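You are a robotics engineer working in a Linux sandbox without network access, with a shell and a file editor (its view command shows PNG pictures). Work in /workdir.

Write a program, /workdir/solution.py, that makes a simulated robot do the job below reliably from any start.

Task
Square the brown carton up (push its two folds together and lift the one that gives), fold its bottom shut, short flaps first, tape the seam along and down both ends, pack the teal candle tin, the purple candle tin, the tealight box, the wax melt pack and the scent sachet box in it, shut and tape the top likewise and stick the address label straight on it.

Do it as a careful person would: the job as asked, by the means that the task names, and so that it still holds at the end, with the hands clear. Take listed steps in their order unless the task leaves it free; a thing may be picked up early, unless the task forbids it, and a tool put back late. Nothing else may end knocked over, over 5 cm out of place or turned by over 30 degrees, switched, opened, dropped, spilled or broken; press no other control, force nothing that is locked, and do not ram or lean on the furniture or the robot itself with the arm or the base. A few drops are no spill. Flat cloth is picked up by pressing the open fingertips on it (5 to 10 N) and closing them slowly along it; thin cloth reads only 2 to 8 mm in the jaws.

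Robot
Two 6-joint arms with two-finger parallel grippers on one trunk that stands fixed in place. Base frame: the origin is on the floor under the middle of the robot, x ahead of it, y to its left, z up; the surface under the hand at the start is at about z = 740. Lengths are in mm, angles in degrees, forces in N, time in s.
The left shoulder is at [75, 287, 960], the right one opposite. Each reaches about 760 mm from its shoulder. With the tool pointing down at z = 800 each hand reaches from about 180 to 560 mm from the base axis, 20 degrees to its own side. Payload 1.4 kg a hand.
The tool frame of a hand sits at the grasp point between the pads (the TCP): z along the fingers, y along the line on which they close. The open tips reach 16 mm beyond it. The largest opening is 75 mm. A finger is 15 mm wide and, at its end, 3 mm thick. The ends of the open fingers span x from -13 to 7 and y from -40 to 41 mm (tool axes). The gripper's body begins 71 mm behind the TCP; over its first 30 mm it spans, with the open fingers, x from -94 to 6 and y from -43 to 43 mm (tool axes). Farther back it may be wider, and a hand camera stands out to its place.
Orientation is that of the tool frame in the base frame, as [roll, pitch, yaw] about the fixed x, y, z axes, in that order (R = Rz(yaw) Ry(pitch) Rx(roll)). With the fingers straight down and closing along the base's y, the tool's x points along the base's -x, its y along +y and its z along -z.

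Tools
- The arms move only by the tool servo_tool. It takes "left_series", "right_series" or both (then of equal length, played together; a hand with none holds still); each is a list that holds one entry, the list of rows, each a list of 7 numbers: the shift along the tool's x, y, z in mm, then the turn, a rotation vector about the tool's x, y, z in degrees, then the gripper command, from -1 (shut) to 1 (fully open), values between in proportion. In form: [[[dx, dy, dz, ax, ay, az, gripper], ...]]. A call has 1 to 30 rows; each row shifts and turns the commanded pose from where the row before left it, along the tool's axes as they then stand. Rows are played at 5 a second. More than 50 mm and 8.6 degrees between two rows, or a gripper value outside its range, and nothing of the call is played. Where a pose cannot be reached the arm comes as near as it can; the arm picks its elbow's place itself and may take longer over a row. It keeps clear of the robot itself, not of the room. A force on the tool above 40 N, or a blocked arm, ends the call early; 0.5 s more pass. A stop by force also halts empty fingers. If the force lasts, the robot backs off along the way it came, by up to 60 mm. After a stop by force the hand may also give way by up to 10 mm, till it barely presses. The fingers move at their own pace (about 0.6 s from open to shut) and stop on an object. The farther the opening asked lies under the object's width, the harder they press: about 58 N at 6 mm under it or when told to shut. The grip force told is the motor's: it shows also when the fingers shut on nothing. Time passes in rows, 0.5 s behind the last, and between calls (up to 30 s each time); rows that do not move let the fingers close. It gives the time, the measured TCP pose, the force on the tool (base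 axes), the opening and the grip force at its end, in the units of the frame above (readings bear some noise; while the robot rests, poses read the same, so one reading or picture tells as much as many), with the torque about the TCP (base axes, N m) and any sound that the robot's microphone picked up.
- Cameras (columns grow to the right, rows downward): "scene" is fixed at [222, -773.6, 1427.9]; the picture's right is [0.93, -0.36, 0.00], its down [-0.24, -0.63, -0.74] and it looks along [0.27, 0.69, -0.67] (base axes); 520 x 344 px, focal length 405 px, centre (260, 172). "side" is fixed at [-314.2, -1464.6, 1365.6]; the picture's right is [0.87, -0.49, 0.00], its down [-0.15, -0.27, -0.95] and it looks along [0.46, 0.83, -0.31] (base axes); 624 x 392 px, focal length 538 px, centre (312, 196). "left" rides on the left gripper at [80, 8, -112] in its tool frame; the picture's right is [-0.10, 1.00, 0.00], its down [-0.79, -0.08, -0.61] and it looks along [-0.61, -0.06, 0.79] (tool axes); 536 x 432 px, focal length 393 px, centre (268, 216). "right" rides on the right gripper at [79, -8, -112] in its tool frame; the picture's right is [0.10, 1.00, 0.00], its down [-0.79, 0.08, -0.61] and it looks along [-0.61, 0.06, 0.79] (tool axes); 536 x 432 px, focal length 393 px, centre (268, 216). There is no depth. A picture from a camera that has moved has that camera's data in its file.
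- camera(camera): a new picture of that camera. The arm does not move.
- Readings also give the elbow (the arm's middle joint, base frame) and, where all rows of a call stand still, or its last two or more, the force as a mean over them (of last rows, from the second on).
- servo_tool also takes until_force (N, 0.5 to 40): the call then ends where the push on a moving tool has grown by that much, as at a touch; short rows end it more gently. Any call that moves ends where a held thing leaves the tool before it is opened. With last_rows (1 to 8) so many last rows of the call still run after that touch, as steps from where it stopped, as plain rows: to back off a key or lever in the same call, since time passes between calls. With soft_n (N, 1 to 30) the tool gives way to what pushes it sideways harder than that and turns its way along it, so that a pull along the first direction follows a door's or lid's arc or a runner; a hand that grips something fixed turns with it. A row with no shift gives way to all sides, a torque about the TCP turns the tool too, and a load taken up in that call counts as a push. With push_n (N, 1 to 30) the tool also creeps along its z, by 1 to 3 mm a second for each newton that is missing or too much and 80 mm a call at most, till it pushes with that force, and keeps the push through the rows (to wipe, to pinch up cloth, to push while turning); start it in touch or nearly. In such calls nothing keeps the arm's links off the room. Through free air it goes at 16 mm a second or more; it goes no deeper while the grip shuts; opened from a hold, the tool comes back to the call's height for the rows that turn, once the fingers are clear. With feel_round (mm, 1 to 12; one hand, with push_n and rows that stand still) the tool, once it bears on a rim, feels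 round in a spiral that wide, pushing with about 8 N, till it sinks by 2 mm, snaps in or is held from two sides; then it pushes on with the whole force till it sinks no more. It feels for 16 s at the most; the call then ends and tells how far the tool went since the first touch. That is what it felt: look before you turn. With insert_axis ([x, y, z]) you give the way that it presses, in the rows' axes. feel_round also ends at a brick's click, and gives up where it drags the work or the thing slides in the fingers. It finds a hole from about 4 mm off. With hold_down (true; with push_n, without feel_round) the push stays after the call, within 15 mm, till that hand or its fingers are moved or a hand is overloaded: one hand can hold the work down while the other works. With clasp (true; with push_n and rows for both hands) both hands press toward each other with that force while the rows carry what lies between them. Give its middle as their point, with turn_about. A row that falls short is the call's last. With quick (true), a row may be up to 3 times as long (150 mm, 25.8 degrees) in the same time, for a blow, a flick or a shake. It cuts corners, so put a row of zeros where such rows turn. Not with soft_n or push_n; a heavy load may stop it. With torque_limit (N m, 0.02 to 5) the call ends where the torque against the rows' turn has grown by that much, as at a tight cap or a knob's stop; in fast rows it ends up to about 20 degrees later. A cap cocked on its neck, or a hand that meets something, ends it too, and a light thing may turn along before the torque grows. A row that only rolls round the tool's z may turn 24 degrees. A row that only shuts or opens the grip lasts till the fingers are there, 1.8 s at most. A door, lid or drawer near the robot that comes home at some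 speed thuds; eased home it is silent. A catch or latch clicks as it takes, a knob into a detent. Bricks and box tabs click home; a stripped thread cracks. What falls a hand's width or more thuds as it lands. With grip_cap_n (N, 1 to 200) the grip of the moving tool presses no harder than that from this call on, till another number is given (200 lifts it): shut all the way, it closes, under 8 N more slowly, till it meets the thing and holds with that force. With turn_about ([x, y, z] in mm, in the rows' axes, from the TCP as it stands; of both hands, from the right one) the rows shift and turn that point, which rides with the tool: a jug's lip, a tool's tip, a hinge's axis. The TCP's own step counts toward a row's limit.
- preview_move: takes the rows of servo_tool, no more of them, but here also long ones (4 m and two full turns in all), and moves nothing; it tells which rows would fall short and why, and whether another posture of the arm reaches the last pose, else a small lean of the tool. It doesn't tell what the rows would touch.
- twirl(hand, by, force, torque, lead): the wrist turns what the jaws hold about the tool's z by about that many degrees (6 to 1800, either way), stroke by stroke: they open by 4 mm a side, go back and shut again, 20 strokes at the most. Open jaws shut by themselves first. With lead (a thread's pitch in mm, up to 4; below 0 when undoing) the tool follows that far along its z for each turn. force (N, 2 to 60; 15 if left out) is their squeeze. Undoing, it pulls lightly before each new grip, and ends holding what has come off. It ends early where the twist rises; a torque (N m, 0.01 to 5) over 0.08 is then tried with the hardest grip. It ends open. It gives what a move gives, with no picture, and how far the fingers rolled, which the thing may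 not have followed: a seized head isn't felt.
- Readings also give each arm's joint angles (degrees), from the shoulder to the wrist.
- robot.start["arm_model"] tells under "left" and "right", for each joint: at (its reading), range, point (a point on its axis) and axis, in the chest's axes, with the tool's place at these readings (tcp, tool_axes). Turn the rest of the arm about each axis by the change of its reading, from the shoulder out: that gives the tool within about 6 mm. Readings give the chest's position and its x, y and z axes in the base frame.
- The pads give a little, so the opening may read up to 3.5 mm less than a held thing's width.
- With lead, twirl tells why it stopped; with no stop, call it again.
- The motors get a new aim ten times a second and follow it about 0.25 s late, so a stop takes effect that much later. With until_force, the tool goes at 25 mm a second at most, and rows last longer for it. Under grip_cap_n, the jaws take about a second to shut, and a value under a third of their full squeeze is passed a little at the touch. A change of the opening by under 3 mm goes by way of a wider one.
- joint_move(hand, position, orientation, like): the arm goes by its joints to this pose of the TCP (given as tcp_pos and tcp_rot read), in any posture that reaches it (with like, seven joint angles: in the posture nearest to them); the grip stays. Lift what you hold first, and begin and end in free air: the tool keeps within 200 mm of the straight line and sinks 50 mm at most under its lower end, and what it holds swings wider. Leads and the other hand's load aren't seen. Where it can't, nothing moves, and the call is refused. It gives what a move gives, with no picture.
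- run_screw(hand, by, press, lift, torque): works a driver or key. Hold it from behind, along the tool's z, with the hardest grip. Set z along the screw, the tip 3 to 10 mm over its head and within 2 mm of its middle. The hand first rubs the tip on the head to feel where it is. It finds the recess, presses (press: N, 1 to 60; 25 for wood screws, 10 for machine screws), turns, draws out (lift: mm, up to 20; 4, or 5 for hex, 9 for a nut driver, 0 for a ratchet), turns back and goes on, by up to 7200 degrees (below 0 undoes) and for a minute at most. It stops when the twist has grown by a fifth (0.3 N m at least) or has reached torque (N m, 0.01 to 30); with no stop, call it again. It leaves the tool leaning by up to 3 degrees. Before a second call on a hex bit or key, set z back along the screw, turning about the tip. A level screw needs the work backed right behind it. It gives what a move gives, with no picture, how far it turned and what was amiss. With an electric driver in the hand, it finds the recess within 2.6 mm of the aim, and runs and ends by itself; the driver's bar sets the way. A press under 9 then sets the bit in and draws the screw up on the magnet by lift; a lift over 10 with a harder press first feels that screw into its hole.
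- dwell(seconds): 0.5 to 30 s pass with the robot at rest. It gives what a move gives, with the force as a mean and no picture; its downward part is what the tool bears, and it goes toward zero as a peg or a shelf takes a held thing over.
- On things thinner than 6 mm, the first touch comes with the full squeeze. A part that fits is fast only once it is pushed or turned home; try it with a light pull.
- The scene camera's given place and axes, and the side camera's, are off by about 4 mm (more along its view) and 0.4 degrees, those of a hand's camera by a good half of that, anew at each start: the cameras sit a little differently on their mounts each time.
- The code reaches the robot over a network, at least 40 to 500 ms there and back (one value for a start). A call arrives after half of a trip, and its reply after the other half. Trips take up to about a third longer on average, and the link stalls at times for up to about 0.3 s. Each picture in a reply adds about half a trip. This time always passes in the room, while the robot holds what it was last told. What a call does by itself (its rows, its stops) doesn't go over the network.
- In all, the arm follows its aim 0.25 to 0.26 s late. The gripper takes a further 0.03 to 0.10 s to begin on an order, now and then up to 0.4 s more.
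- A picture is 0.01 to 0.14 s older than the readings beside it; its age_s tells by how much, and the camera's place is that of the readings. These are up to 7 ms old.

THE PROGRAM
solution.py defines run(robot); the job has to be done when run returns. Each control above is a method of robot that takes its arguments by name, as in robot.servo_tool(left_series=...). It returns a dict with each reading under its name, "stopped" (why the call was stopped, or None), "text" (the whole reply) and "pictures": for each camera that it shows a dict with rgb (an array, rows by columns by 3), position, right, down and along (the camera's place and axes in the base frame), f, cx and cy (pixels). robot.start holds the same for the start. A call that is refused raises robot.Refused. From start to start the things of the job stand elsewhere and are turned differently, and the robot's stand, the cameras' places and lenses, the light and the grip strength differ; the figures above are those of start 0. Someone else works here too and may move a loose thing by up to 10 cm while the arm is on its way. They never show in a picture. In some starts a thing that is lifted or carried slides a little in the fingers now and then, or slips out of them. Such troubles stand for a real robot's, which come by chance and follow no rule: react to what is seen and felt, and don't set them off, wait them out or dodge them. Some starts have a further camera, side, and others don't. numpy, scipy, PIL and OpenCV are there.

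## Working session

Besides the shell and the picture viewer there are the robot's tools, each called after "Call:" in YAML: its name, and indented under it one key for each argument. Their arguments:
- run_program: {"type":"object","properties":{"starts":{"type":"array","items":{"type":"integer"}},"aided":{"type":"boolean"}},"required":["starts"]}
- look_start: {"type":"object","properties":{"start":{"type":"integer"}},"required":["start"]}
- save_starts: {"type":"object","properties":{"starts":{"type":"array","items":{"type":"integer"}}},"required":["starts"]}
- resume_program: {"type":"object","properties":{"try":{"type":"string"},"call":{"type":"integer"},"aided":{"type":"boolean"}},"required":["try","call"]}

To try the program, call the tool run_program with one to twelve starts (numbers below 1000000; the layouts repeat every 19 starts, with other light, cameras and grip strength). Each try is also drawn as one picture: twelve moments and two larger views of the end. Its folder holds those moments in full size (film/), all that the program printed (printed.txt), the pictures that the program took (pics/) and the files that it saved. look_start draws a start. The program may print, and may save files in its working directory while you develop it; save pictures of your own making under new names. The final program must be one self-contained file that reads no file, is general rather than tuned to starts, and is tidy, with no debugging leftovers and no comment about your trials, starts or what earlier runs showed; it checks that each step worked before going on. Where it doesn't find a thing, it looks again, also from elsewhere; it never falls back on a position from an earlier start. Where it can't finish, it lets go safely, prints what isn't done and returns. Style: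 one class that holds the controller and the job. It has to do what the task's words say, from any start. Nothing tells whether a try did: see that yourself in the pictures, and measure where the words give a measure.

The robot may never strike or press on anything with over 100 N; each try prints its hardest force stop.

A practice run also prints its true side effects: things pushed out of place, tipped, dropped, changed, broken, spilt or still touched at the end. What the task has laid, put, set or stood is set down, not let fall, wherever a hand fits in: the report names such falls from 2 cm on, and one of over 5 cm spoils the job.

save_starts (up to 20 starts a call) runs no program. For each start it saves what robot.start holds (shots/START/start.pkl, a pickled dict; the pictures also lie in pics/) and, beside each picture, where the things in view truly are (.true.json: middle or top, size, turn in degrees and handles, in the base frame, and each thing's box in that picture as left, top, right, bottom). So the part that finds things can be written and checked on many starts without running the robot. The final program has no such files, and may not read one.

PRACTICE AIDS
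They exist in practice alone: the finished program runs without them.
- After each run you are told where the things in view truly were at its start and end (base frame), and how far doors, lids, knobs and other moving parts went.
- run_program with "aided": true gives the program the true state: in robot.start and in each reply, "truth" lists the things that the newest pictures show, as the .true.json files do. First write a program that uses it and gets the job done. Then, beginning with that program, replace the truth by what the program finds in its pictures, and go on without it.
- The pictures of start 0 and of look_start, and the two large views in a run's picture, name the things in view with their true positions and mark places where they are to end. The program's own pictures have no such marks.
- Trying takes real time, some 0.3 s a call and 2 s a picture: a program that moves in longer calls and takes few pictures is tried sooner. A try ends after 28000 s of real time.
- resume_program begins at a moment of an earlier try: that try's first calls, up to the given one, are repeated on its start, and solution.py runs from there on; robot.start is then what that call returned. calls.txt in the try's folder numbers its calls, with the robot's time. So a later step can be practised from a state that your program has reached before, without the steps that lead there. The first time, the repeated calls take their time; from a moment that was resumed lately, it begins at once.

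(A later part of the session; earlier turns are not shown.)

```bash
cd /workdir; cat src/e_square.py
```

```text
    # Making the carton up

    def free_place(self, name, needs, places):
        """The place nearest to the first one at which these points stay on the table and clear of what has to stay."""
        spots = within(places.T[..., None], *needs)
        room = clearance(spots, 0, self.obstacles('table', name, *GOODS))
        overhang = self.front - np.where(needs[2] < 20, spots[..., 0], 999).min(1)
        cost = np.linalg.norm((places - places[0]) * (1, 1, 3), axis=1)
        return places[(cost + 12 * np.maximum(25 - room, 0) + 4 * np.maximum(overhang, 0)).argmin()]

    def lay_out(self):
        """Chooses the places for squaring the carton and for all that follows, and the zone that they take up."""
        turning = np.hstack([area((-100, 100), (-75, 140), 10), area((-150, 150), (-100, 60), 40)])
        taping = np.hstack([area((-220, -110), (-32, 32), 50), area((110, 200), (-32, 32), 40)])
        places = grid((max(410, self.front + 110), -125, 0), [(395, 460), (-230, -110), (-1, 1)])
        places[:, 2] += -56 + 0.11 * (places[:, 1] + 110)
        self.work = self.free_place(CARTON, np.hstack([turning, taping]), places)
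        squaring = np.hstack([area((-181, 181), (-60, 125), 10), area((-310, 280), (-15, 95), 22)])
        wrist = area((-400, -310), (0, 85), 55)
        flat = self.places[CARTON]
        self.flat = self.free_place(CARTON, np.hstack([squaring, wrist]),
                                    grid((self.front + 100, -215, -85), [(335, 425), (-260, -180), (-92, -66)]))
        swept = [within(self.work, *turning), within(self.flat, *squaring),
                 within(self.places[GUN], *area((-170, 130), (-70, 60), 0))]
        swept += [within(flat + share * (self.flat - flat), *area((-181, 181), (-125, 125), 0)) for share in (0, 0.5, 1)]
        self.zone = np.vstack(swept)[:, :2]

    def reshape(self, form, skew=0):
        """Takes note of the carton's form."""
        self.top = form[1]
        self.shapes[CARTON] = 'brown', [carton(*form, skew)]
        self.note(CARTON, self.places[CARTON])

    def on_carton(self, along, across, height):
        """A point given along the seam, across it and above the carton's upper creases."""
        return within(self.places[CARTON], along, across, self.top + height)

    def inspect(self, *forms):
        """Finds the squared carton. Tells which of these forms it has, and by how much its ends are off square."""
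        last = self.places[CARTON]
        self.blocks[CARTON] = [block(within(last, 0, 0, 0), rz(last[2]), (130, 130, 255))]
        for hand in HANDS:
            self.park(hand)
        scene = self.look('scene')
        for hand, stance in (('left', (-20, 35, 0)), ('right', (0, 30, 0)), ('left', (20, 20, 0))):
            views = [scene, self.peek(hand, within(last, 0, 0, 110), 500, stance)]
            self.park(hand)
            finds = []
            for form in forms:
                def shape(numbers):
                    return placed([carton(*form, numbers[3])], numbers)

                found = consensus([scene], 'brown', [carton(*form, 0)], self.behind)
                for guess in [last] + [place for _, place in found]:
                    numbers = fit(views, 'brown', shape, vec(*guess, 0), (50, 30, 10, 4))
                    finds.append((match(views, 'brown', shape(numbers))[0], form, numbers))
            agreed, form, (x, y, yaw, skew) = max(finds, key=lambda find: find[0])
            self.log('inspect', form, vec(x, y, yaw, skew).round(1), np.round([find[0] for find in finds], 2))
            for view in views: cv2.imwrite(f's{view.call:03d}_{view.name}.jpg', __import__('aid').draw(view, [shape((x, y, yaw, skew))]))
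            if agreed > 0.55:
                self.places[CARTON] = vec(x, y, last[2] + wrap(yaw - last[2], 180))
                self.reshape(form, skew)
                return form, skew
        raise Failed('the carton does not have the form that it should have')

    def stand_up(self, before, after):
        """Takes the lying carton by its upper near flap and stands it at the place of work, that end up."""
        tilts = vec(0, 0, 10, 20, 32, 44, 56, 68, 80, 90, 90, 90)
        turns = tilts + vec(18, 18, 8, 0, 0, 1, 2, 3, 3, 3, 3, 3)
        lifts = vec(0, 0, 0, 6, *[14] * 6, 3, 3)
        backs = vec(65, *[0] * 10, 75)
        shares = np.clip((tilts - 20) / 60, 0, 1)

        def frames():
            first, last = (vec(*within(place, 0, across, 0)[:2], place[2])
                           for place, across in ((self.places[CARTON], before[0] / 2), (self.work, -HALF_WIDE)))
            edges = first[:, None] + np.outer(last - first, shares)
            return within(edges, 0, 0, lifts), rz(edges[2]), rz(edges[2]) @ rx(-tilts)

        def make(along, pitch):
            edge, level, tilted = frames()
            flap = level @ rx(90 - turns)
            rot = flap @ tool(0, pitch)
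            pinch = edge + tilted @ vec(0, -after[1], 151) + along[..., None] * level[..., 0] + 52 * flap[..., 2]
            return {'left': (pinch - backs[:, None] * rot[..., 2], rot)}

        def touched():
            edge, _, tilted = frames()
            return [block(edge + tilted @ vec(0, 15 - before[0] / 2, 76), tilted, (107, before[0] / 2 - 15, 76))]

        path = spelled(make, self.approach(CARTON, make, [(-55, -10, 30), (10, 35, 55)],
                                           lambda: self.obstacles(CARTON), touched, OPEN))['left']
        self.move('left', path[1], step=15)
        self.set_grip('left', 0, rest=2, grip_cap_n=200)
        self.log('pinched', self.width('left'))
        if self.width('left') > 1:
            self.move('left', *path[2:10], step=20)
            self.settle('left', path[9])
            self.log('up')
            self.move('left', path[10], step=5)
            self.log('down')
            self.note(CARTON, self.work)
        self.set_grip('left', 50)
        self.shift('left', -75 * self.aim['left'][1][:, 2], step=20)

    def turn_over(self, before, after):
        """Tips the carton a quarter turn away from the robot. Tells by how much its ends are off square then."""
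        for _ in range(4):
            if after == LYING:
                self.shove(self.work, (-55, 90), (before[0], after[0]))
            else:
                self.stand_up(before, after)
            form, skew = self.inspect(after, before)
            if form == after:
                return skew
        raise Failed('the carton could not be turned over')

    def true_up(self, skew):
        """Turns the standing carton's right end by its flap till the walls stay square. The left hand backs it."""
        farthest = -64 if skew > 0 else 2
        skews = np.concatenate([[skew], np.linspace(skew, farthest, 7), [farthest / 2, 0, 0]])
        heights, gaps = vec(102, 42, *[44] * 7, 42, 102), vec(35, 10, 6, 4, 2, 0, -2, -2, 2, 6, 35)
        front = -HALF_WIDE * cos(skews)

        def places():
            yaws = self.places[CARTON][2] + 0.5 * np.minimum(skews, 0) * (skew > 0)
            return *within((*self.on_carton(-30, front[0], 0)[:2], yaws), 30, -front, 0).T[:2], yaws

        def make(aside, pitch, *stance):
            ends = places()[2] + 90 - skews
            pinch = within(places(), HALF_LONG, 0, self.top + heights) + aside[..., None] * rz(ends)[..., 0]
            return {'left': at_tip(within(places(), -30, front - gaps, self.top - 10), tool(*stance)),
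                    'right': (pinch, tool(ends, pitch))}

        def touched():
            return [block(within(places(), 0, front, 126), rz(places()[2]), (170, 2, 126))]

        ranges = [(-30, 0, 10), (-10, 35, 50), (-100, -45, 40), (5, 30, 65), (-10, 35, 70)]
        paths = spelled(make, self.approach(CARTON, make, ranges, lambda: self.obstacles(CARTON), touched, 0))
        self.set_grip('right', 56)
        self.play({hand: path[1:2] for hand, path in paths.items()}, step=15)
        self.set_grip('right', 0, rest=2, grip_cap_n=200)
        self.log('pinched', self.width('right'))
        self.play({hand: path[2:8] for hand, path in paths.items()}, step=15)
        self.log('bent')
        self.wait(2)
        self.play({hand: path[8:10] for hand, path in paths.items()}, step=15)
        self.log('back')
        self.set_grip('right', 56)
        self.play({hand: path[10:] for hand, path in paths.items()}, step=20)

    def feel_table(self, poses):
        """Lowers both hands to these poses and on to the table. Returns how much higher they meet it."""
        self.play({hand: [shifted(pose, 9 * UP)] for hand, pose in poses.items()}, step=15)
        met = self.feel(dict.fromkeys(HANDS, -3 * UP), 8, 2)
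        return {hand: (met[hand] - tip_of(pose))[2] if met else 0.0 for hand, pose in poses.items()}

    def shove(self, goal, clasp, spans=(0, 0)):
        """Clasps the carton at its ends and takes it to a place. Returns whether it was between the hands.

        clasp is a point on the ends: across the carton and over the table. With spans, which tell how far it
        spans across before and after, it is tipped over its far edge on the way.
        """
        flat = clasp[1] < 10
        half = FLAT_LONG / 2 if flat else HALF_LONG
        angles = vec(0, 0, 0, 15, 30, 45, 57, 68, 79, 90, 90, 90)
        shares = np.minimum(angles / (0.7 * heading(vec(clasp[1], spans[0] / 2 - clasp[0])) if spans[0] else 79), 1)
        out = half + (vec(22, 22, *[3] * 8, 12, 20) if flat else vec(40, 20, *[3] * 8, 30, 45))
        rise = vec(70, 0, 0, 0, 0, 0, -1, -2, -3, -3, 0, 60) if spans[0] else vec(70, 0, 0, *[4] * 6, 1, 1, 60)
        angles *= spans[0] > 0

        def places():
            return self.places[CARTON][:, None] + np.outer(goal - self.places[CARTON], shares)

        def make(aside, *stances):
            near = clasp[0] + aside - spans[0] / 2
            across = near * cos(angles) + clasp[1] * sin(angles) + spans[0] / 2 - shares * sum(spans) / 2
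            across += 5 * (angles == 90)
            height = clasp[1] * cos(angles) - near * sin(angles) + rise
            return {hand: at_tip(within(places(), -SIDE[hand] * out, across, height),
                                 rz(places()[2] + 90) @ rx(-SIDE[hand] * stances[3 * k])
                                 @ tool(*stances[3 * k + 1:3 * k + 3])) for k, hand in enumerate(HANDS)}

        def touched():
            return [block(within(places(), 0, 0, 0), rz(places()[2]), (half, 150, 0 if flat else 300)),
                    *self.blocks['table']]

        ranges = ([(-110, 0, 60)] + [(0, 10, 25), (-20, 0, 20), (-5, 0, 45)] * 2 if flat else
                  [(-1, 0, 1)] + [(30, 38, 65), (-30, 0, 30), (-20, 0, 35)] * 2)
        numbers = self.approach(CARTON, make, ranges, lambda: self.obstacles('table', CARTON), touched, 0)
        paths = spelled(make, numbers)
        along = rz(places()[2])[..., 0]
        levels = self.feel_table({hand: paths[hand][1] for hand in HANDS}) if flat else dict.fromkeys(HANDS, 0.0)
        self.log('levels', __import__('dev').f1(levels.values()))
        paths = {hand: [shifted(pose, (levels[hand] + 1.5) * UP) for pose in paths[hand]] for hand in HANDS}
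        self.play({hand: [shifted(paths[hand][1], 7 * UP), paths[hand][1]] for hand in HANDS}, step=15)
        met = self.feel({hand: 5 * SIDE[hand] * along[0] for hand in HANDS}, 8, 3.5)
        if not met:
            self.play({hand: paths[hand][1::-1] for hand in HANDS}, step=15)
            return False
        offsets = {hand: (met[hand] - tip_of(paths[hand][2])) @ along[0] for hand in HANDS}
        self.log('met', __import__('dev').f1(offsets.values()))
        spare = (offsets['right'] - offsets['left']) / 2
        aims = {}
        for hand in HANDS:
            shifts = offsets[hand] * (1 - shares) - SIDE[hand] * spare * shares
            paths[hand] = [shifted(pose, shift * way) for pose, shift, way in zip(paths[hand], shifts, along)]
            aims[hand] = [pushing(hand, pose, SIDE[hand] * 5.0 * way + 0.4 * UP)
                          for pose, way in zip(paths[hand], along)]
        self.play({hand: aims[hand][2:3] for hand in HANDS}, step=15)
        span = self.span()
        self.log('clasped', round(self.span() - 2 * half, 1))
        self.play({hand: aims[hand][3:10] for hand in HANDS}, step=12)
        self.log('shoved', round(self.span() - 2 * half, 1))
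        clasped = self.span() > span - 8
        self.play({hand: paths[hand][9:] for hand in HANDS}, step=15)
        self.log('released')
        self.note(CARTON, goal)
        return clasped

    def span(self):
        return np.linalg.norm(self.tip('left') - self.tip('right'))

    def squeeze(self, left, right, force, down=2.0):
        """Pushes the fingertips toward each other from these poses, the left ones also down on the table."""
        line = tip_of(right) - tip_of(left)
        line *= force / np.linalg.norm(line)
        return self.play({'left': [pushing('left', left, line - down * UP)],
                          'right': [pushing('right', right, -line)]}, step=12)

    def square(self, hardest):
        """Pushes the flat carton's folds together, lifts the right one and leads it over till the walls stay square.

        The fingertips meet the folds with their edges, which lets the folds turn. Returns whether the carton opened.
        """
        walls = vec(0, 0, 20, 30, 45, 60, 70, 80, 90, 100, 105, 112, 115, 125, 135, 145, 120, 100, 80)
        rolls = {'left': np.interp(walls, (45, 100, 112), (-28, -45, -58)),
                 'right': np.interp(walls, (15, 50, 80, 100, 112), (33, 5, 0, -15, -35))}
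        rolls['left'][12:] = -30
        rolls['right'][12:] = -35
        beyond = np.interp(walls, (15, 50, 80, 100, 105), (0, 7, 7, 14, 20))
        beyond[12:] = 15
        left = np.array([[-196, 70], [-196, 2]] + [[-186, 3]] * 10 + [[-300, 90]] * 7)
        right = np.stack([29 + 150 * cos(walls), 7 + 150 * sin(walls)], -1)
        right[:2] = (198, 70), (198, 2)
        ends = np.zeros(2)

        def make(*stances):
            place = self.places[CARTON]
            paths = {}
            for k, (hand, tips) in enumerate((('left', left), ('right', right))):
                rot = rz(place[2] + 90) @ rx(rolls[hand]) @ tool(*stances[2 * k:2 * k + 2])
                tips = within(place, tips[:, 0] + ends[k], 0, tips[:, 1])
                paths[hand] = at_tip(tips + (hand == 'right') * beyond[:, None] * rot[..., 2], rot)
            return paths

        numbers = self.approach(CARTON, make, [(-12, 0, 12), (-5, 0, 30)] * 2, lambda: self.obstacles('table', CARTON),
                                lambda: self.blocks['table'], 0)
        paths = spelled(make, numbers)
        place = self.places[CARTON]
        along = rz(place[2])[:, 0]
        levels = self.feel_table({hand: paths[hand][1] for hand in HANDS})
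        self.log('levels', __import__('dev').f1(levels.values()))
        stop = shifted(paths['left'][1], levels['left'] * UP)
        fold = shifted(paths['right'][1], (levels['right'] + 4) * UP)
        self.move('left', pushing('left', stop, -3 * UP))
        self.move('right', shifted(fold, 6 * UP), fold)
        met = self.feel({'right': -5 * along}, 12, 5)
        if not met:
            self.play({hand: paths[hand][1::-1] for hand in HANDS}, step=15)
            return False
        met = met['right']
        self.log('met', met)
        ends[:] = (self.tip('left') - within(place, -184, 0, 0)) @ along, (met - within(place, 184, 0, 0)) @ along
        fold = shifted(fold, (met - tip_of(fold)) @ along * along)
        self.settle('right', shifted(fold, 7 * along))
        self.move('right', shifted(fold, -2 * along))
        lifted = shifted(fold, 25 * UP)
        for pose, force in ((fold, 4), (fold, 7), (lifted, 7), *((lifted, f) for f in range(10, hardest, 3)), (lifted, 12)):
            self.squeeze(stop, pose, force)
        shut = self.span()
        paths = spelled(make, numbers)
        for k in range(2, 10):
            self.squeeze(paths['left'][k], paths['right'][k], np.interp(walls[k], (20, 45, 70), (13, 9, 5)), 3)
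            if walls[k] == 45 and self.span() > shut - 12:
                self.squeeze(stop, fold, 4)
                self.play({hand: paths[hand][1::-1] for hand in HANDS}, step=15)
                return False
        for k in (10, 11):
            self.play({'left': [paths['left'][k]], 'right': [pushing('right', paths['right'][k], -2 * along - 2.5 * UP)]},
                      step=12)
        pos, rot = paths['left'][11]
        self.play({'left': [(pos - 52 * along + 15 * UP, rot), paths['left'][12]],
                   'right': [pushing('right', paths['right'][k], -along - 4 * UP) for k in (11, 12)]}, step=20)
        self.move('right', *[pushing('right', pose, -3 * UP) for pose in paths['right'][13:16]], step=10)
        self.log('over')
        self.wait(2)
        self.move('right', *paths['right'][16:], step=12)
        self.shift('right', 40 * UP + 30 * along)
        self.log('squared')
        self.places[CARTON] = vec(*within(place, ends[0] - 76, 0, 0)[:2], place[2])
        self.reshape(TUBE)
        return True
```

```bash
cd /workdir; cat src/c_survey.py src/d_goods.py
```

```text
    # Sight

    def look(self, camera):
        """A new view of a camera: its picture in hue, saturation and brightness, and what the robot hides in it."""
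        picture = self.robot.camera(camera=camera)['pictures'][camera]
        view = SimpleNamespace(
            name=camera, focus=picture['f'], centre=vec(picture['cx'], picture['cy']) - 0.5, patches={},
            stated=(vec(*picture['position']), np.array([picture[key] for key in ('right', 'down', 'along')]).T),
            tool=self.reading(camera) if camera in HANDS else None)
        view.camera = true_camera(view, self.error[camera])
        rgb = cv2.GaussianBlur(np.float32(picture['rgb']), (0, 0), 0.7)
        height, width = rgb.shape[:2]
        spots = cast(view, np.stack(np.meshgrid(np.arange(0, width, 4), np.arange(0, height, 4)), -1), TABLE)
        coarse = rgb[::4, ::4]
        table = ((np.abs(spots - (480, -130, TABLE)) < (220, 520, 1)).all(-1) & (np.abs(coarse.max(-1) - 160) < 75)
                 & (coarse.min(-1) > 0.75 * coarse.max(-1)))
        greys = self.grey.setdefault(camera, [])
        if table.mean() > 0.1 or not greys:
            greys.append(np.median(coarse[table], 0) if table.any() else vec(150, 150, 150))
        view.hsv = cv2.cvtColor(np.float32(rgb / np.median(greys, 0)), cv2.COLOR_RGB2HSV)
        hidden, near = np.zeros((2, height, width), np.uint8)
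        for hand in HANDS:
            centres, radii = hull(hand, self.joints(hand), self.width(hand))
            depths = ((centres - view.camera[0]) @ view.camera[1])[:, 2]
            for pixel, depth, radius in zip(np.round(project(view, centres)).astype(int), depths, radii):
                if depth > radius + 15:
                    cv2.circle(near, pixel.tolist(), int(view.focus * (radius + 18) / depth), 1, -1)
                    if radius > 25 and hand != camera:
                        cv2.circle(hidden, pixel.tolist(), int(view.focus * (radius + 8) / depth), 1, -1)
        hidden |= cv2.morphologyEx(near & coloured(view, 'black'), cv2.MORPH_OPEN, np.ones((5, 5)))
        view.clear = ndimage.distance_transform_cdt(np.pad(hidden == 0, 1))[1:-1, 1:-1]
        return view

    def calibrate(self, views):
        """Finds the things, and the errors of arms and cameras that make all views agree on their places."""
        sights = []
        for name, (colour, parts) in self.shapes.items():
            found = consensus(views, colour, parts, self.behind)
            if found:
                self.places[name] = found[0][1]
                sights += [(view, name, rim(view, colour, placed(parts, place), 5)) for view, place in found]
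        self.adjust(views, sights)
        sights = []
        for name, place in self.places.items():
            colour, parts = self.shapes[name]
            for view in views:
                agreed, share = match([view], colour, placed(parts, place))
                if agreed > 0.5 and share > 0.2:
                    sights.append((view, name, rim(view, colour, placed(parts, place), 3)))
        self.adjust(views, sights)

    def adjust(self, views, sights):
        """Refines errors and places so that each (view, thing, rim) fits."""
        values = {**self.error, **self.places}
        ends = np.cumsum([len(value) for value in values.values()])
        spans = {name: slice(end - len(values[name]), end) for name, end in zip(values, ends)}
        known = {}

        def residuals(numbers):
            keys = [(k, *numbers[spans[view.name]], *numbers[spans[name]]) for k, (view, name, _) in enumerate(sights)]
            for key, (view, name, pixels) in zip(keys, sights):
                if key not in known:
                    view.camera = true_camera(view, numbers[spans[view.name]])
                    known[key] = misfit(view, pixels[::len(pixels) // 40 + 1],
                                        placed(self.shapes[name][1], numbers[spans[name]]))
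            return np.concatenate([known[key] for key in keys])

        places = np.concatenate(list(self.places.values()))
        spread = np.concatenate([ARM_SPREAD, ARM_SPREAD, SCENE_SPREAD]) / 10
        numbers = refine(residuals, np.concatenate(list(values.values())), np.concatenate([0 * spread, places]),
                         np.concatenate([spread, np.full(len(places), 20)]), 7)
        for name, span in spans.items():
            (self.error if name in self.error else self.places)[name] = numbers[span]
        for view in views:
            view.camera = true_camera(view, self.error[view.name])

    def peek(self, hand, target, distance=380, stance=(0, 15, 0)):
        """Takes a hand to where its camera sees a point, and looks. The stance's yaw counts from the arm's heading."""
        toward = heading(target - vec(60, 300 * SIDE[hand], 0))

        def make(yaw, pitch, roll, away):
            rot = tool(toward + yaw, pitch, roll)
            return {hand: (target - rot @ CAMERA - away[..., None] * (rot @ SIGHT), rot)}

        ranges = [(value - span, value, value + span) for value, span in zip((*stance, distance), (50, 35, 35, 130))]
        numbers, mark = self.plan(make, ranges, self.obstacles())
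        if mark > 0.4:
            self.gather({hand: spelled(make, numbers)[hand][0]}, self.grip[hand])
        return self.look(hand)

    def park(self, hand):
        home = vec(90, 570 * SIDE[hand], 980), tool(80 * SIDE[hand])
        if apart(self.aim[hand], home)[0] > 5:
            self.travel(hand, home)

    def note(self, name, place):
        """Takes note of where a thing lies."""
        self.places[name] = place = np.array(place, float)
        rot = rz(place[2])
        self.blocks[name] = [block(rot @ (part.min(0) + part.max(0)) / 2 + vec(*place[:2], TABLE), rot,
                                   np.ptp(part, axis=0) / 2) for part in BULK.get(name, self.shapes[name][1])]

    def find_poster(self, views):
        """Finds the poster by the bright edge of its foot."""
        x, y, yaw = np.meshgrid(np.arange(540, 880, 7), np.arange(-450, -60, 20), np.arange(-15, 16, 3))
        rots = rz(yaw.reshape(-1, 1))
        feet = np.stack([x.ravel(), y.ravel(), np.full(x.size, TABLE)], -1)
        lines = feet[:, None] + np.linspace(-210, 210, 22)[:, None] * rots[..., 1]
        best = brightening(views, lines, 9 * rots[..., 0]).argmax()
        foot, board = feet[best], rots[best, 0] @ ry(18)
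        self.behind = foot[0] + 50
        self.blocks['poster'] = [block(foot + board @ vec(75, 0, 130), board, (80, 230, 190))]
        self.blocks['decor'] = [block(foot + vec(200, 0, 0), np.eye(3), (80, 1200, 130)),
                                block(foot + vec(260, 0, 0), np.eye(3), (50, 1200, 600))]

    def find_edges(self, views):
        """Finds the table's front and left edges."""
        spots = np.array([self.places[name][:2] for name in GOODS])
        xs, ys = np.arange(120, spots[:, 0].min() - 20, 4), np.arange(spots[:, 1].max() + 25, 700, 4)
        lines = np.stack(np.meshgrid(xs, np.linspace(-650, 300, 60), TABLE, indexing='ij'), -1)[:, :, 0]
        steps = brightening(views, lines, vec(5, 0, 0))
        self.front = xs[steps > 0.6 * steps.max()].max() if steps.max() > 0 else xs[-1]
        lines = np.stack(np.meshgrid(self.front + np.linspace(20, 500, 40), ys, TABLE), -1)[:, :, 0]
        steps = np.abs(brightening(views, lines, vec(0, -5, 0)))
        self.left_edge = ys[steps >= 0.6 * steps.max()].min()

    def survey(self):
        """Finds all things and calibrates arms and cameras on them."""
        self.blocks['unknown'] = [block((500, 0, TABLE), np.eye(3), (400, 900, 85)),
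                                  block((800, -200, TABLE), np.eye(3), (220, 600, 340))]
        for hand in HANDS:
            self.park(hand)
        views = [self.look('scene')]
        self.find_poster(views)
        seen = {name: consensus(views, *shape, self.behind) for name, shape in self.shapes.items()}
        seen = {name: vec(*found[0][1][:2], TABLE) for name, found in seen.items() if found}
        goods = np.median([seen[name] for name in GOODS if name in seen] + [vec(self.behind - 300, 120, TABLE)], 0)
        middle = seen.get(CARTON, vec(self.behind - 320, -260, TABLE))
        right = seen.get(GUN, vec(self.behind - 250, -570, TABLE))
        between = (goods + middle) / 2
        for hand, looks in (('left', ((goods, (0, 10, 0)), (goods, (75, 0, 0)), (goods, (-70, 5, 0)),
                                      (goods, (20, 20, 35)), (between, (-10, 15, -30)), (between, (30, 30, 0)))),
                            ('right', ((right, (0, 15, 0)), (middle, (-70, 0, 0)), (middle, (10, 10, 30)),
                                       (between, (70, 5, 0)), (goods, (0, 35, 0)), (between, (-20, 15, -30))))):
            views += [self.peek(hand, target, stance=stance) for target, stance in looks]
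            self.park(hand)
        self.calibrate(views)
        self.find_poster(views)
        for name in self.shapes:
            if name not in self.places:
                self.seek(name)
        self.find_edges(views)
        del self.blocks['unknown']
        self.places[CARTON][2] = wrap(self.places[CARTON][2] + 90, 180) - 90
        self.places[LABEL][2] = wrap(self.places[LABEL][2], 180)
        for name, place in self.places.items():
            self.note(name, place)

    def spot(self, name, views):
        """Takes note of a thing if the views show it, be it near its last place or elsewhere."""
        colour, parts = self.shapes[name]
        last = self.places.get(name)
        for guess in ([] if last is None else [last]) + [None]:
            if guess is None:
                found = consensus(views, colour, parts, self.behind)
                if not found:
                    return False
                guess = found[0][1]
            place = fit(views, colour, lambda place: placed(parts, place), guess, (18, 8, 4))
            marks = [match([view], colour, placed(parts, place)) for view in views]
            if any(agreed > 0.62 and share > 0.25 for agreed, share in marks):
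                if name != GUN and last is not None:
                    place[2] = last[2] + wrap(place[2] - last[2], 180)
                self.note(name, place)
                return True
        return False

    def approach(self, name, make, ranges, solid, touched, width, cameras=('scene',)):
        """Plans paths at a thing, takes the hands to their beginnings and looks whether it is still there.

        solid and touched are functions that give the blocks. Returns the numbers for make.
        """
        sure = name == CARTON and self.holding
        for _ in range(5):
            before = self.places[name]
            numbers, mark = self.plan(make, ranges, solid(), touched(), width)
            if mark < -0.6:
                raise Failed(f'there is no room for the hands at the {name}')
            self.gather({hand: path[0] for hand, path in spelled(make, numbers).items()}, width)
            if sure:
                return numbers
            if not self.spot(name, [self.look(camera) for camera in cameras]):
                self.seek(name)
                sure = np.abs(self.places[name] - before).max() < 15
            elif np.abs(self.places[name] - before).max() < 15:
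                return numbers
        raise Failed(f'the {name} does not stay in its place')

    def seek(self, name):
        """Looks for a thing from one lookout after the other, the nearest to its last place first."""
        last = self.places.get(name, vec(450, -570 if name == GUN else 100))[:2]
        for hand, target in sorted(LOOKOUTS, key=lambda lookout: np.linalg.norm(lookout[1] - last)):
            if self.held[hand] is None:
                view = self.peek(hand, vec(*target, TABLE), 450)
                for free in HANDS:
                    if self.held[free] is None:
                        self.park(free)
                if self.spot(name, [view, self.look('scene')]):
                    return
        raise Failed(f'the {name} is not to be found')

    # The goods

    def free_spot(self, hand, name, near):
        """The point nearest to another at which a hand can put a thing down outside the carton's zone, or None."""
        radius = np.linalg.norm(self.shapes[name][1][0][:, :2], axis=1).max()
        spots = points(*np.meshgrid(np.arange(self.front + radius + 15, self.behind, 15),
                                    np.arange(-600, self.left_edge - radius - 15, 15)), TABLE + 15).reshape(-1, 3)
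        reach = np.linalg.norm(spots[:, :2] - (60, 300 * SIDE[hand]), axis=1)
        spots = spots[(reach > 230) & (reach < 500)]
        room = np.minimum(clearance(spots[:, None], radius, self.obstacles(name, 'table')),
                          np.linalg.norm(spots[:, None, :2] - self.zone, axis=-1).min(1) - radius + 15)
        cost = np.linalg.norm(spots[:, :2] - near, axis=1) + 12 * np.maximum(40 - room, 0)
        return spots[cost.argmin(), :2] if room[cost.argmin()] > 22 else None

    def size(self, name):
        return np.ptp(self.shapes[name][1][0], axis=0)

    def gripping(self, name, base, rot, pitch, offset):
        """The pose of a hand that holds one of the goods, which stands on this point and is turned like this."""
        tips = base + np.asarray(offset)[..., None] * rot[..., 0] + max(self.size(name)[2] - 24, 8) * rot[..., 2]
        return at_tip(tips, rot @ tool(0, pitch))

    def outline(self, name, *grip):
        """Balls at the corners of a held thing, in tool axes."""
        pos, rot = self.gripping(name, 0, np.eye(3), *grip)
        corners = self.shapes[name][1][0]
        corners = corners[::1 if len(corners) == 8 else 3]
        return np.column_stack([(corners - pos) @ rot, np.full(len(corners), 3)])

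    def carrying(self, hand, name, goal=(), grip=None):
        """The maker of the paths, and its ranges, for taking one of the goods and putting it down at a goal.

        The goal has x, y and, if that matters, a yaw. The grip, if given, is a pitch and an offset.
        """
        length, width, _ = self.size(name)

        def make(pitch, offset, *yaws):
            poses = []
            for place, yaw in zip((self.places[name], goal), yaws):
                if length > width + 1 and len(place) > 2:
                    yaw = yaw - wrap(yaw - place[2], 180)
                pos, rot = self.gripping(name, points(*place[:2], TABLE + vec(70, 0)), rz(yaw), pitch, offset)
                poses.append((pos, np.broadcast_to(rot, pos.shape + (3,))))
            return {hand: tuple(np.concatenate(parts, 1) for parts in zip(*poses))}

        play = max((length - width) / 2, 0.1)
        ranges = [(value - 0.1, value, value + 0.1) for value in grip] if grip else [(-45, 5, 60), (-play, 0, play)]
        towards = [heading(vec(*place[:2]) - (60, 300 * SIDE[hand])) for place in (self.places[name], goal) if len(place)]
        return make, ranges + [(toward - 150, toward, toward + 150) for toward in towards]

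    def ease(self, hand, name, *purpose):
        """The mark for carrying one of the goods."""
        return self.plan(*self.carrying(hand, name, *purpose), self.obstacles('table', name),
                         self.blocks['table'], min(self.size(name)[1] + 24, OPEN))[1]

    def take(self, hand, name, *purpose):
        """Takes one of the goods and lifts it. Returns the path that was planned for carrying it."""
        width = self.size(name)[1]
        make, ranges = self.carrying(hand, name, *purpose)
        numbers = self.approach(name, make, ranges, lambda: self.obstacles('table', name),
                                lambda: self.blocks['table'], min(width + 24, OPEN), [hand])
        path = spelled(make, numbers)[hand]
        self.settle(hand, shifted(path[1], 50 * UP))
        if self.move(hand, path[1], step=20, until_force=15):
            raise Slipped
        self.set_grip(hand, 0, rest=4, grip_cap_n=30)
        self.log('took', name, self.width(hand))
        if abs(self.width(hand) - width) > 7:
            raise Slipped
        self.held[hand] = self.outline(name, *numbers[:2])
        del self.blocks[name]
        self.move(hand, path[0], step=25)
        return path

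    def put(self, hand, name, pose):
        """Lowers one of the goods till it stands, and opens the fingers a little."""
        if not self.move(hand, shifted(pose, 3 * UP), step=20, until_force=10):
            self.feel({hand: -3 * UP}, 6, 1.5)
        self.log('put', name, self.lag(hand))
        self.held[hand] = None
        self.set_grip(hand, self.size(name)[1] + 9)

    def retrace(self, hand, name):
        """Finds again a thing that a hand has let go or lost."""
        self.held[hand] = None
        self.set_grip(hand, min(self.size(name)[1] + 14, OPEN))
        if self.tip(hand)[2] < TABLE + 60:
            self.shift(hand, 70 * UP, step=25)
        self.note(name, self.places[name])
        if not self.spot(name, [self.look(hand)]):
            self.seek(name)

    def carry(self, hand, name, goal):
        """Takes one of the goods to a goal on the table."""
        try:
            _, grasp, _, down = self.take(hand, name, goal)
            self.settle_over(hand, down, 50)
            self.put(hand, name, down)
            self.places[name] = vec(*goal[:2], self.places[name][2] + heading(down[1][:, 1]) - heading(grasp[1][:, 1]))
        except Slipped:
            self.places[name] = vec(*self.tip(hand)[:2], self.places[name][2])
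        self.retrace(hand, name)

    def settle_over(self, hand, pose, height):
        """Takes a hand through free air to exactly this high over a pose."""
        self.travel(hand, (pose[0] + height * UP, pose[1]), step=30)
        self.settle(hand, (pose[0] + height * UP, pose[1]))

    def set_aside(self, name, near):
        """Takes one of the goods to a free spot near a point, with the hand that has more room for it."""
        choices = []
        for hand in HANDS:
            goal = self.free_spot(hand, name, near)
            if goal is not None:
                choices.append((min(self.ease(hand, name, goal), 0.5) - np.linalg.norm(goal - near) / 1000, hand, goal))
        if not choices:
            raise Failed(f'there is no free spot for the {name}')
        _, hand, goal = max(choices, key=lambda choice: choice[0])
        self.carry(hand, name, goal)
        self.park(hand)

    def clear_zone(self):
        """Takes the goods out of the zone in which the carton is made up."""
        for _ in range(10):
            gaps = {name: np.linalg.norm(self.zone - self.places[name][:2], axis=1).min()
                    - np.linalg.norm(self.shapes[name][1][0][:, :2], axis=1).max() for name in GOODS}
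            name = min(gaps, key=gaps.get)
            if gaps[name] > 5:
                return
            self.set_aside(name, self.places[name][:2])
        raise Failed('the table could not be cleared for the carton')

    def stage(self, name, grip):
        """Puts one of the goods where the right hand can take it in the grip that packs."""
        def make(x, y, yaw):
            return {'right': self.gripping(name, points(x, y, TABLE + vec(70, 0)), rz(yaw), *grip)}

        nearest = max(self.front + 45, 250)
        self.held['right'] = self.outline(name, *grip)
        goal, _ = self.plan(make, [(nearest, nearest + 10, 470), (-40, 50, 170), (-70, 140, 175)],
                            self.obstacles('table', name), self.blocks['table'], OPEN)
        self.held['right'] = None
        hand = max(HANDS, key=lambda hand: self.ease(hand, name, goal))
        self.carry(hand, name, goal)
        if hand == 'left':
            self.park(hand)

    def stowing(self, name):
        """The right hand's way down into the carton with one of the goods.

        The hand fits in only near the middle of the carton's length. It leans so that the fingers keep off the wall.
        """
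        along, across, height, roll = SLOTS[name]
        lifts = vec(200 - height, 150 - height, 95, 50, 25, 0)
        shares = np.interp(lifts, (50, lifts[0]), (0, 1))
        rots = rz(self.places[CARTON][2]) @ rx(roll + shares * (12 - roll)) @ rz(180 * (along > 0))
        bases = within(self.places[CARTON], along, across + shares * (18 - across),
                       height + lifts + self.size(name)[1] / 2 * sin(abs(roll)))
        return list(zip(*self.gripping(name, bases, rots, *packing_grip(name))))

    def pack(self, name):
        """Sets one of the goods down in its slot in the carton."""
        grip = packing_grip(name)
        for _ in range(3):
            if self.ease('right', name, (), grip) > 0.5:
                break
            self.stage(name, grip)
        self.take('right', name, (), grip)
        self.settle_over('right', self.stowing(name)[0], 10)
        self.spot(CARTON, [self.look('right')])
        path = self.stowing(name)
        self.settle('right', path[0])
        self.move('right', *path[1:4], step=20)
        self.log('in', self.lag('right'))
        self.put('right', name, path[-1])
        self.move('right', *path[::-1], step=20)
        self.log('out')
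        self.look('right')
```

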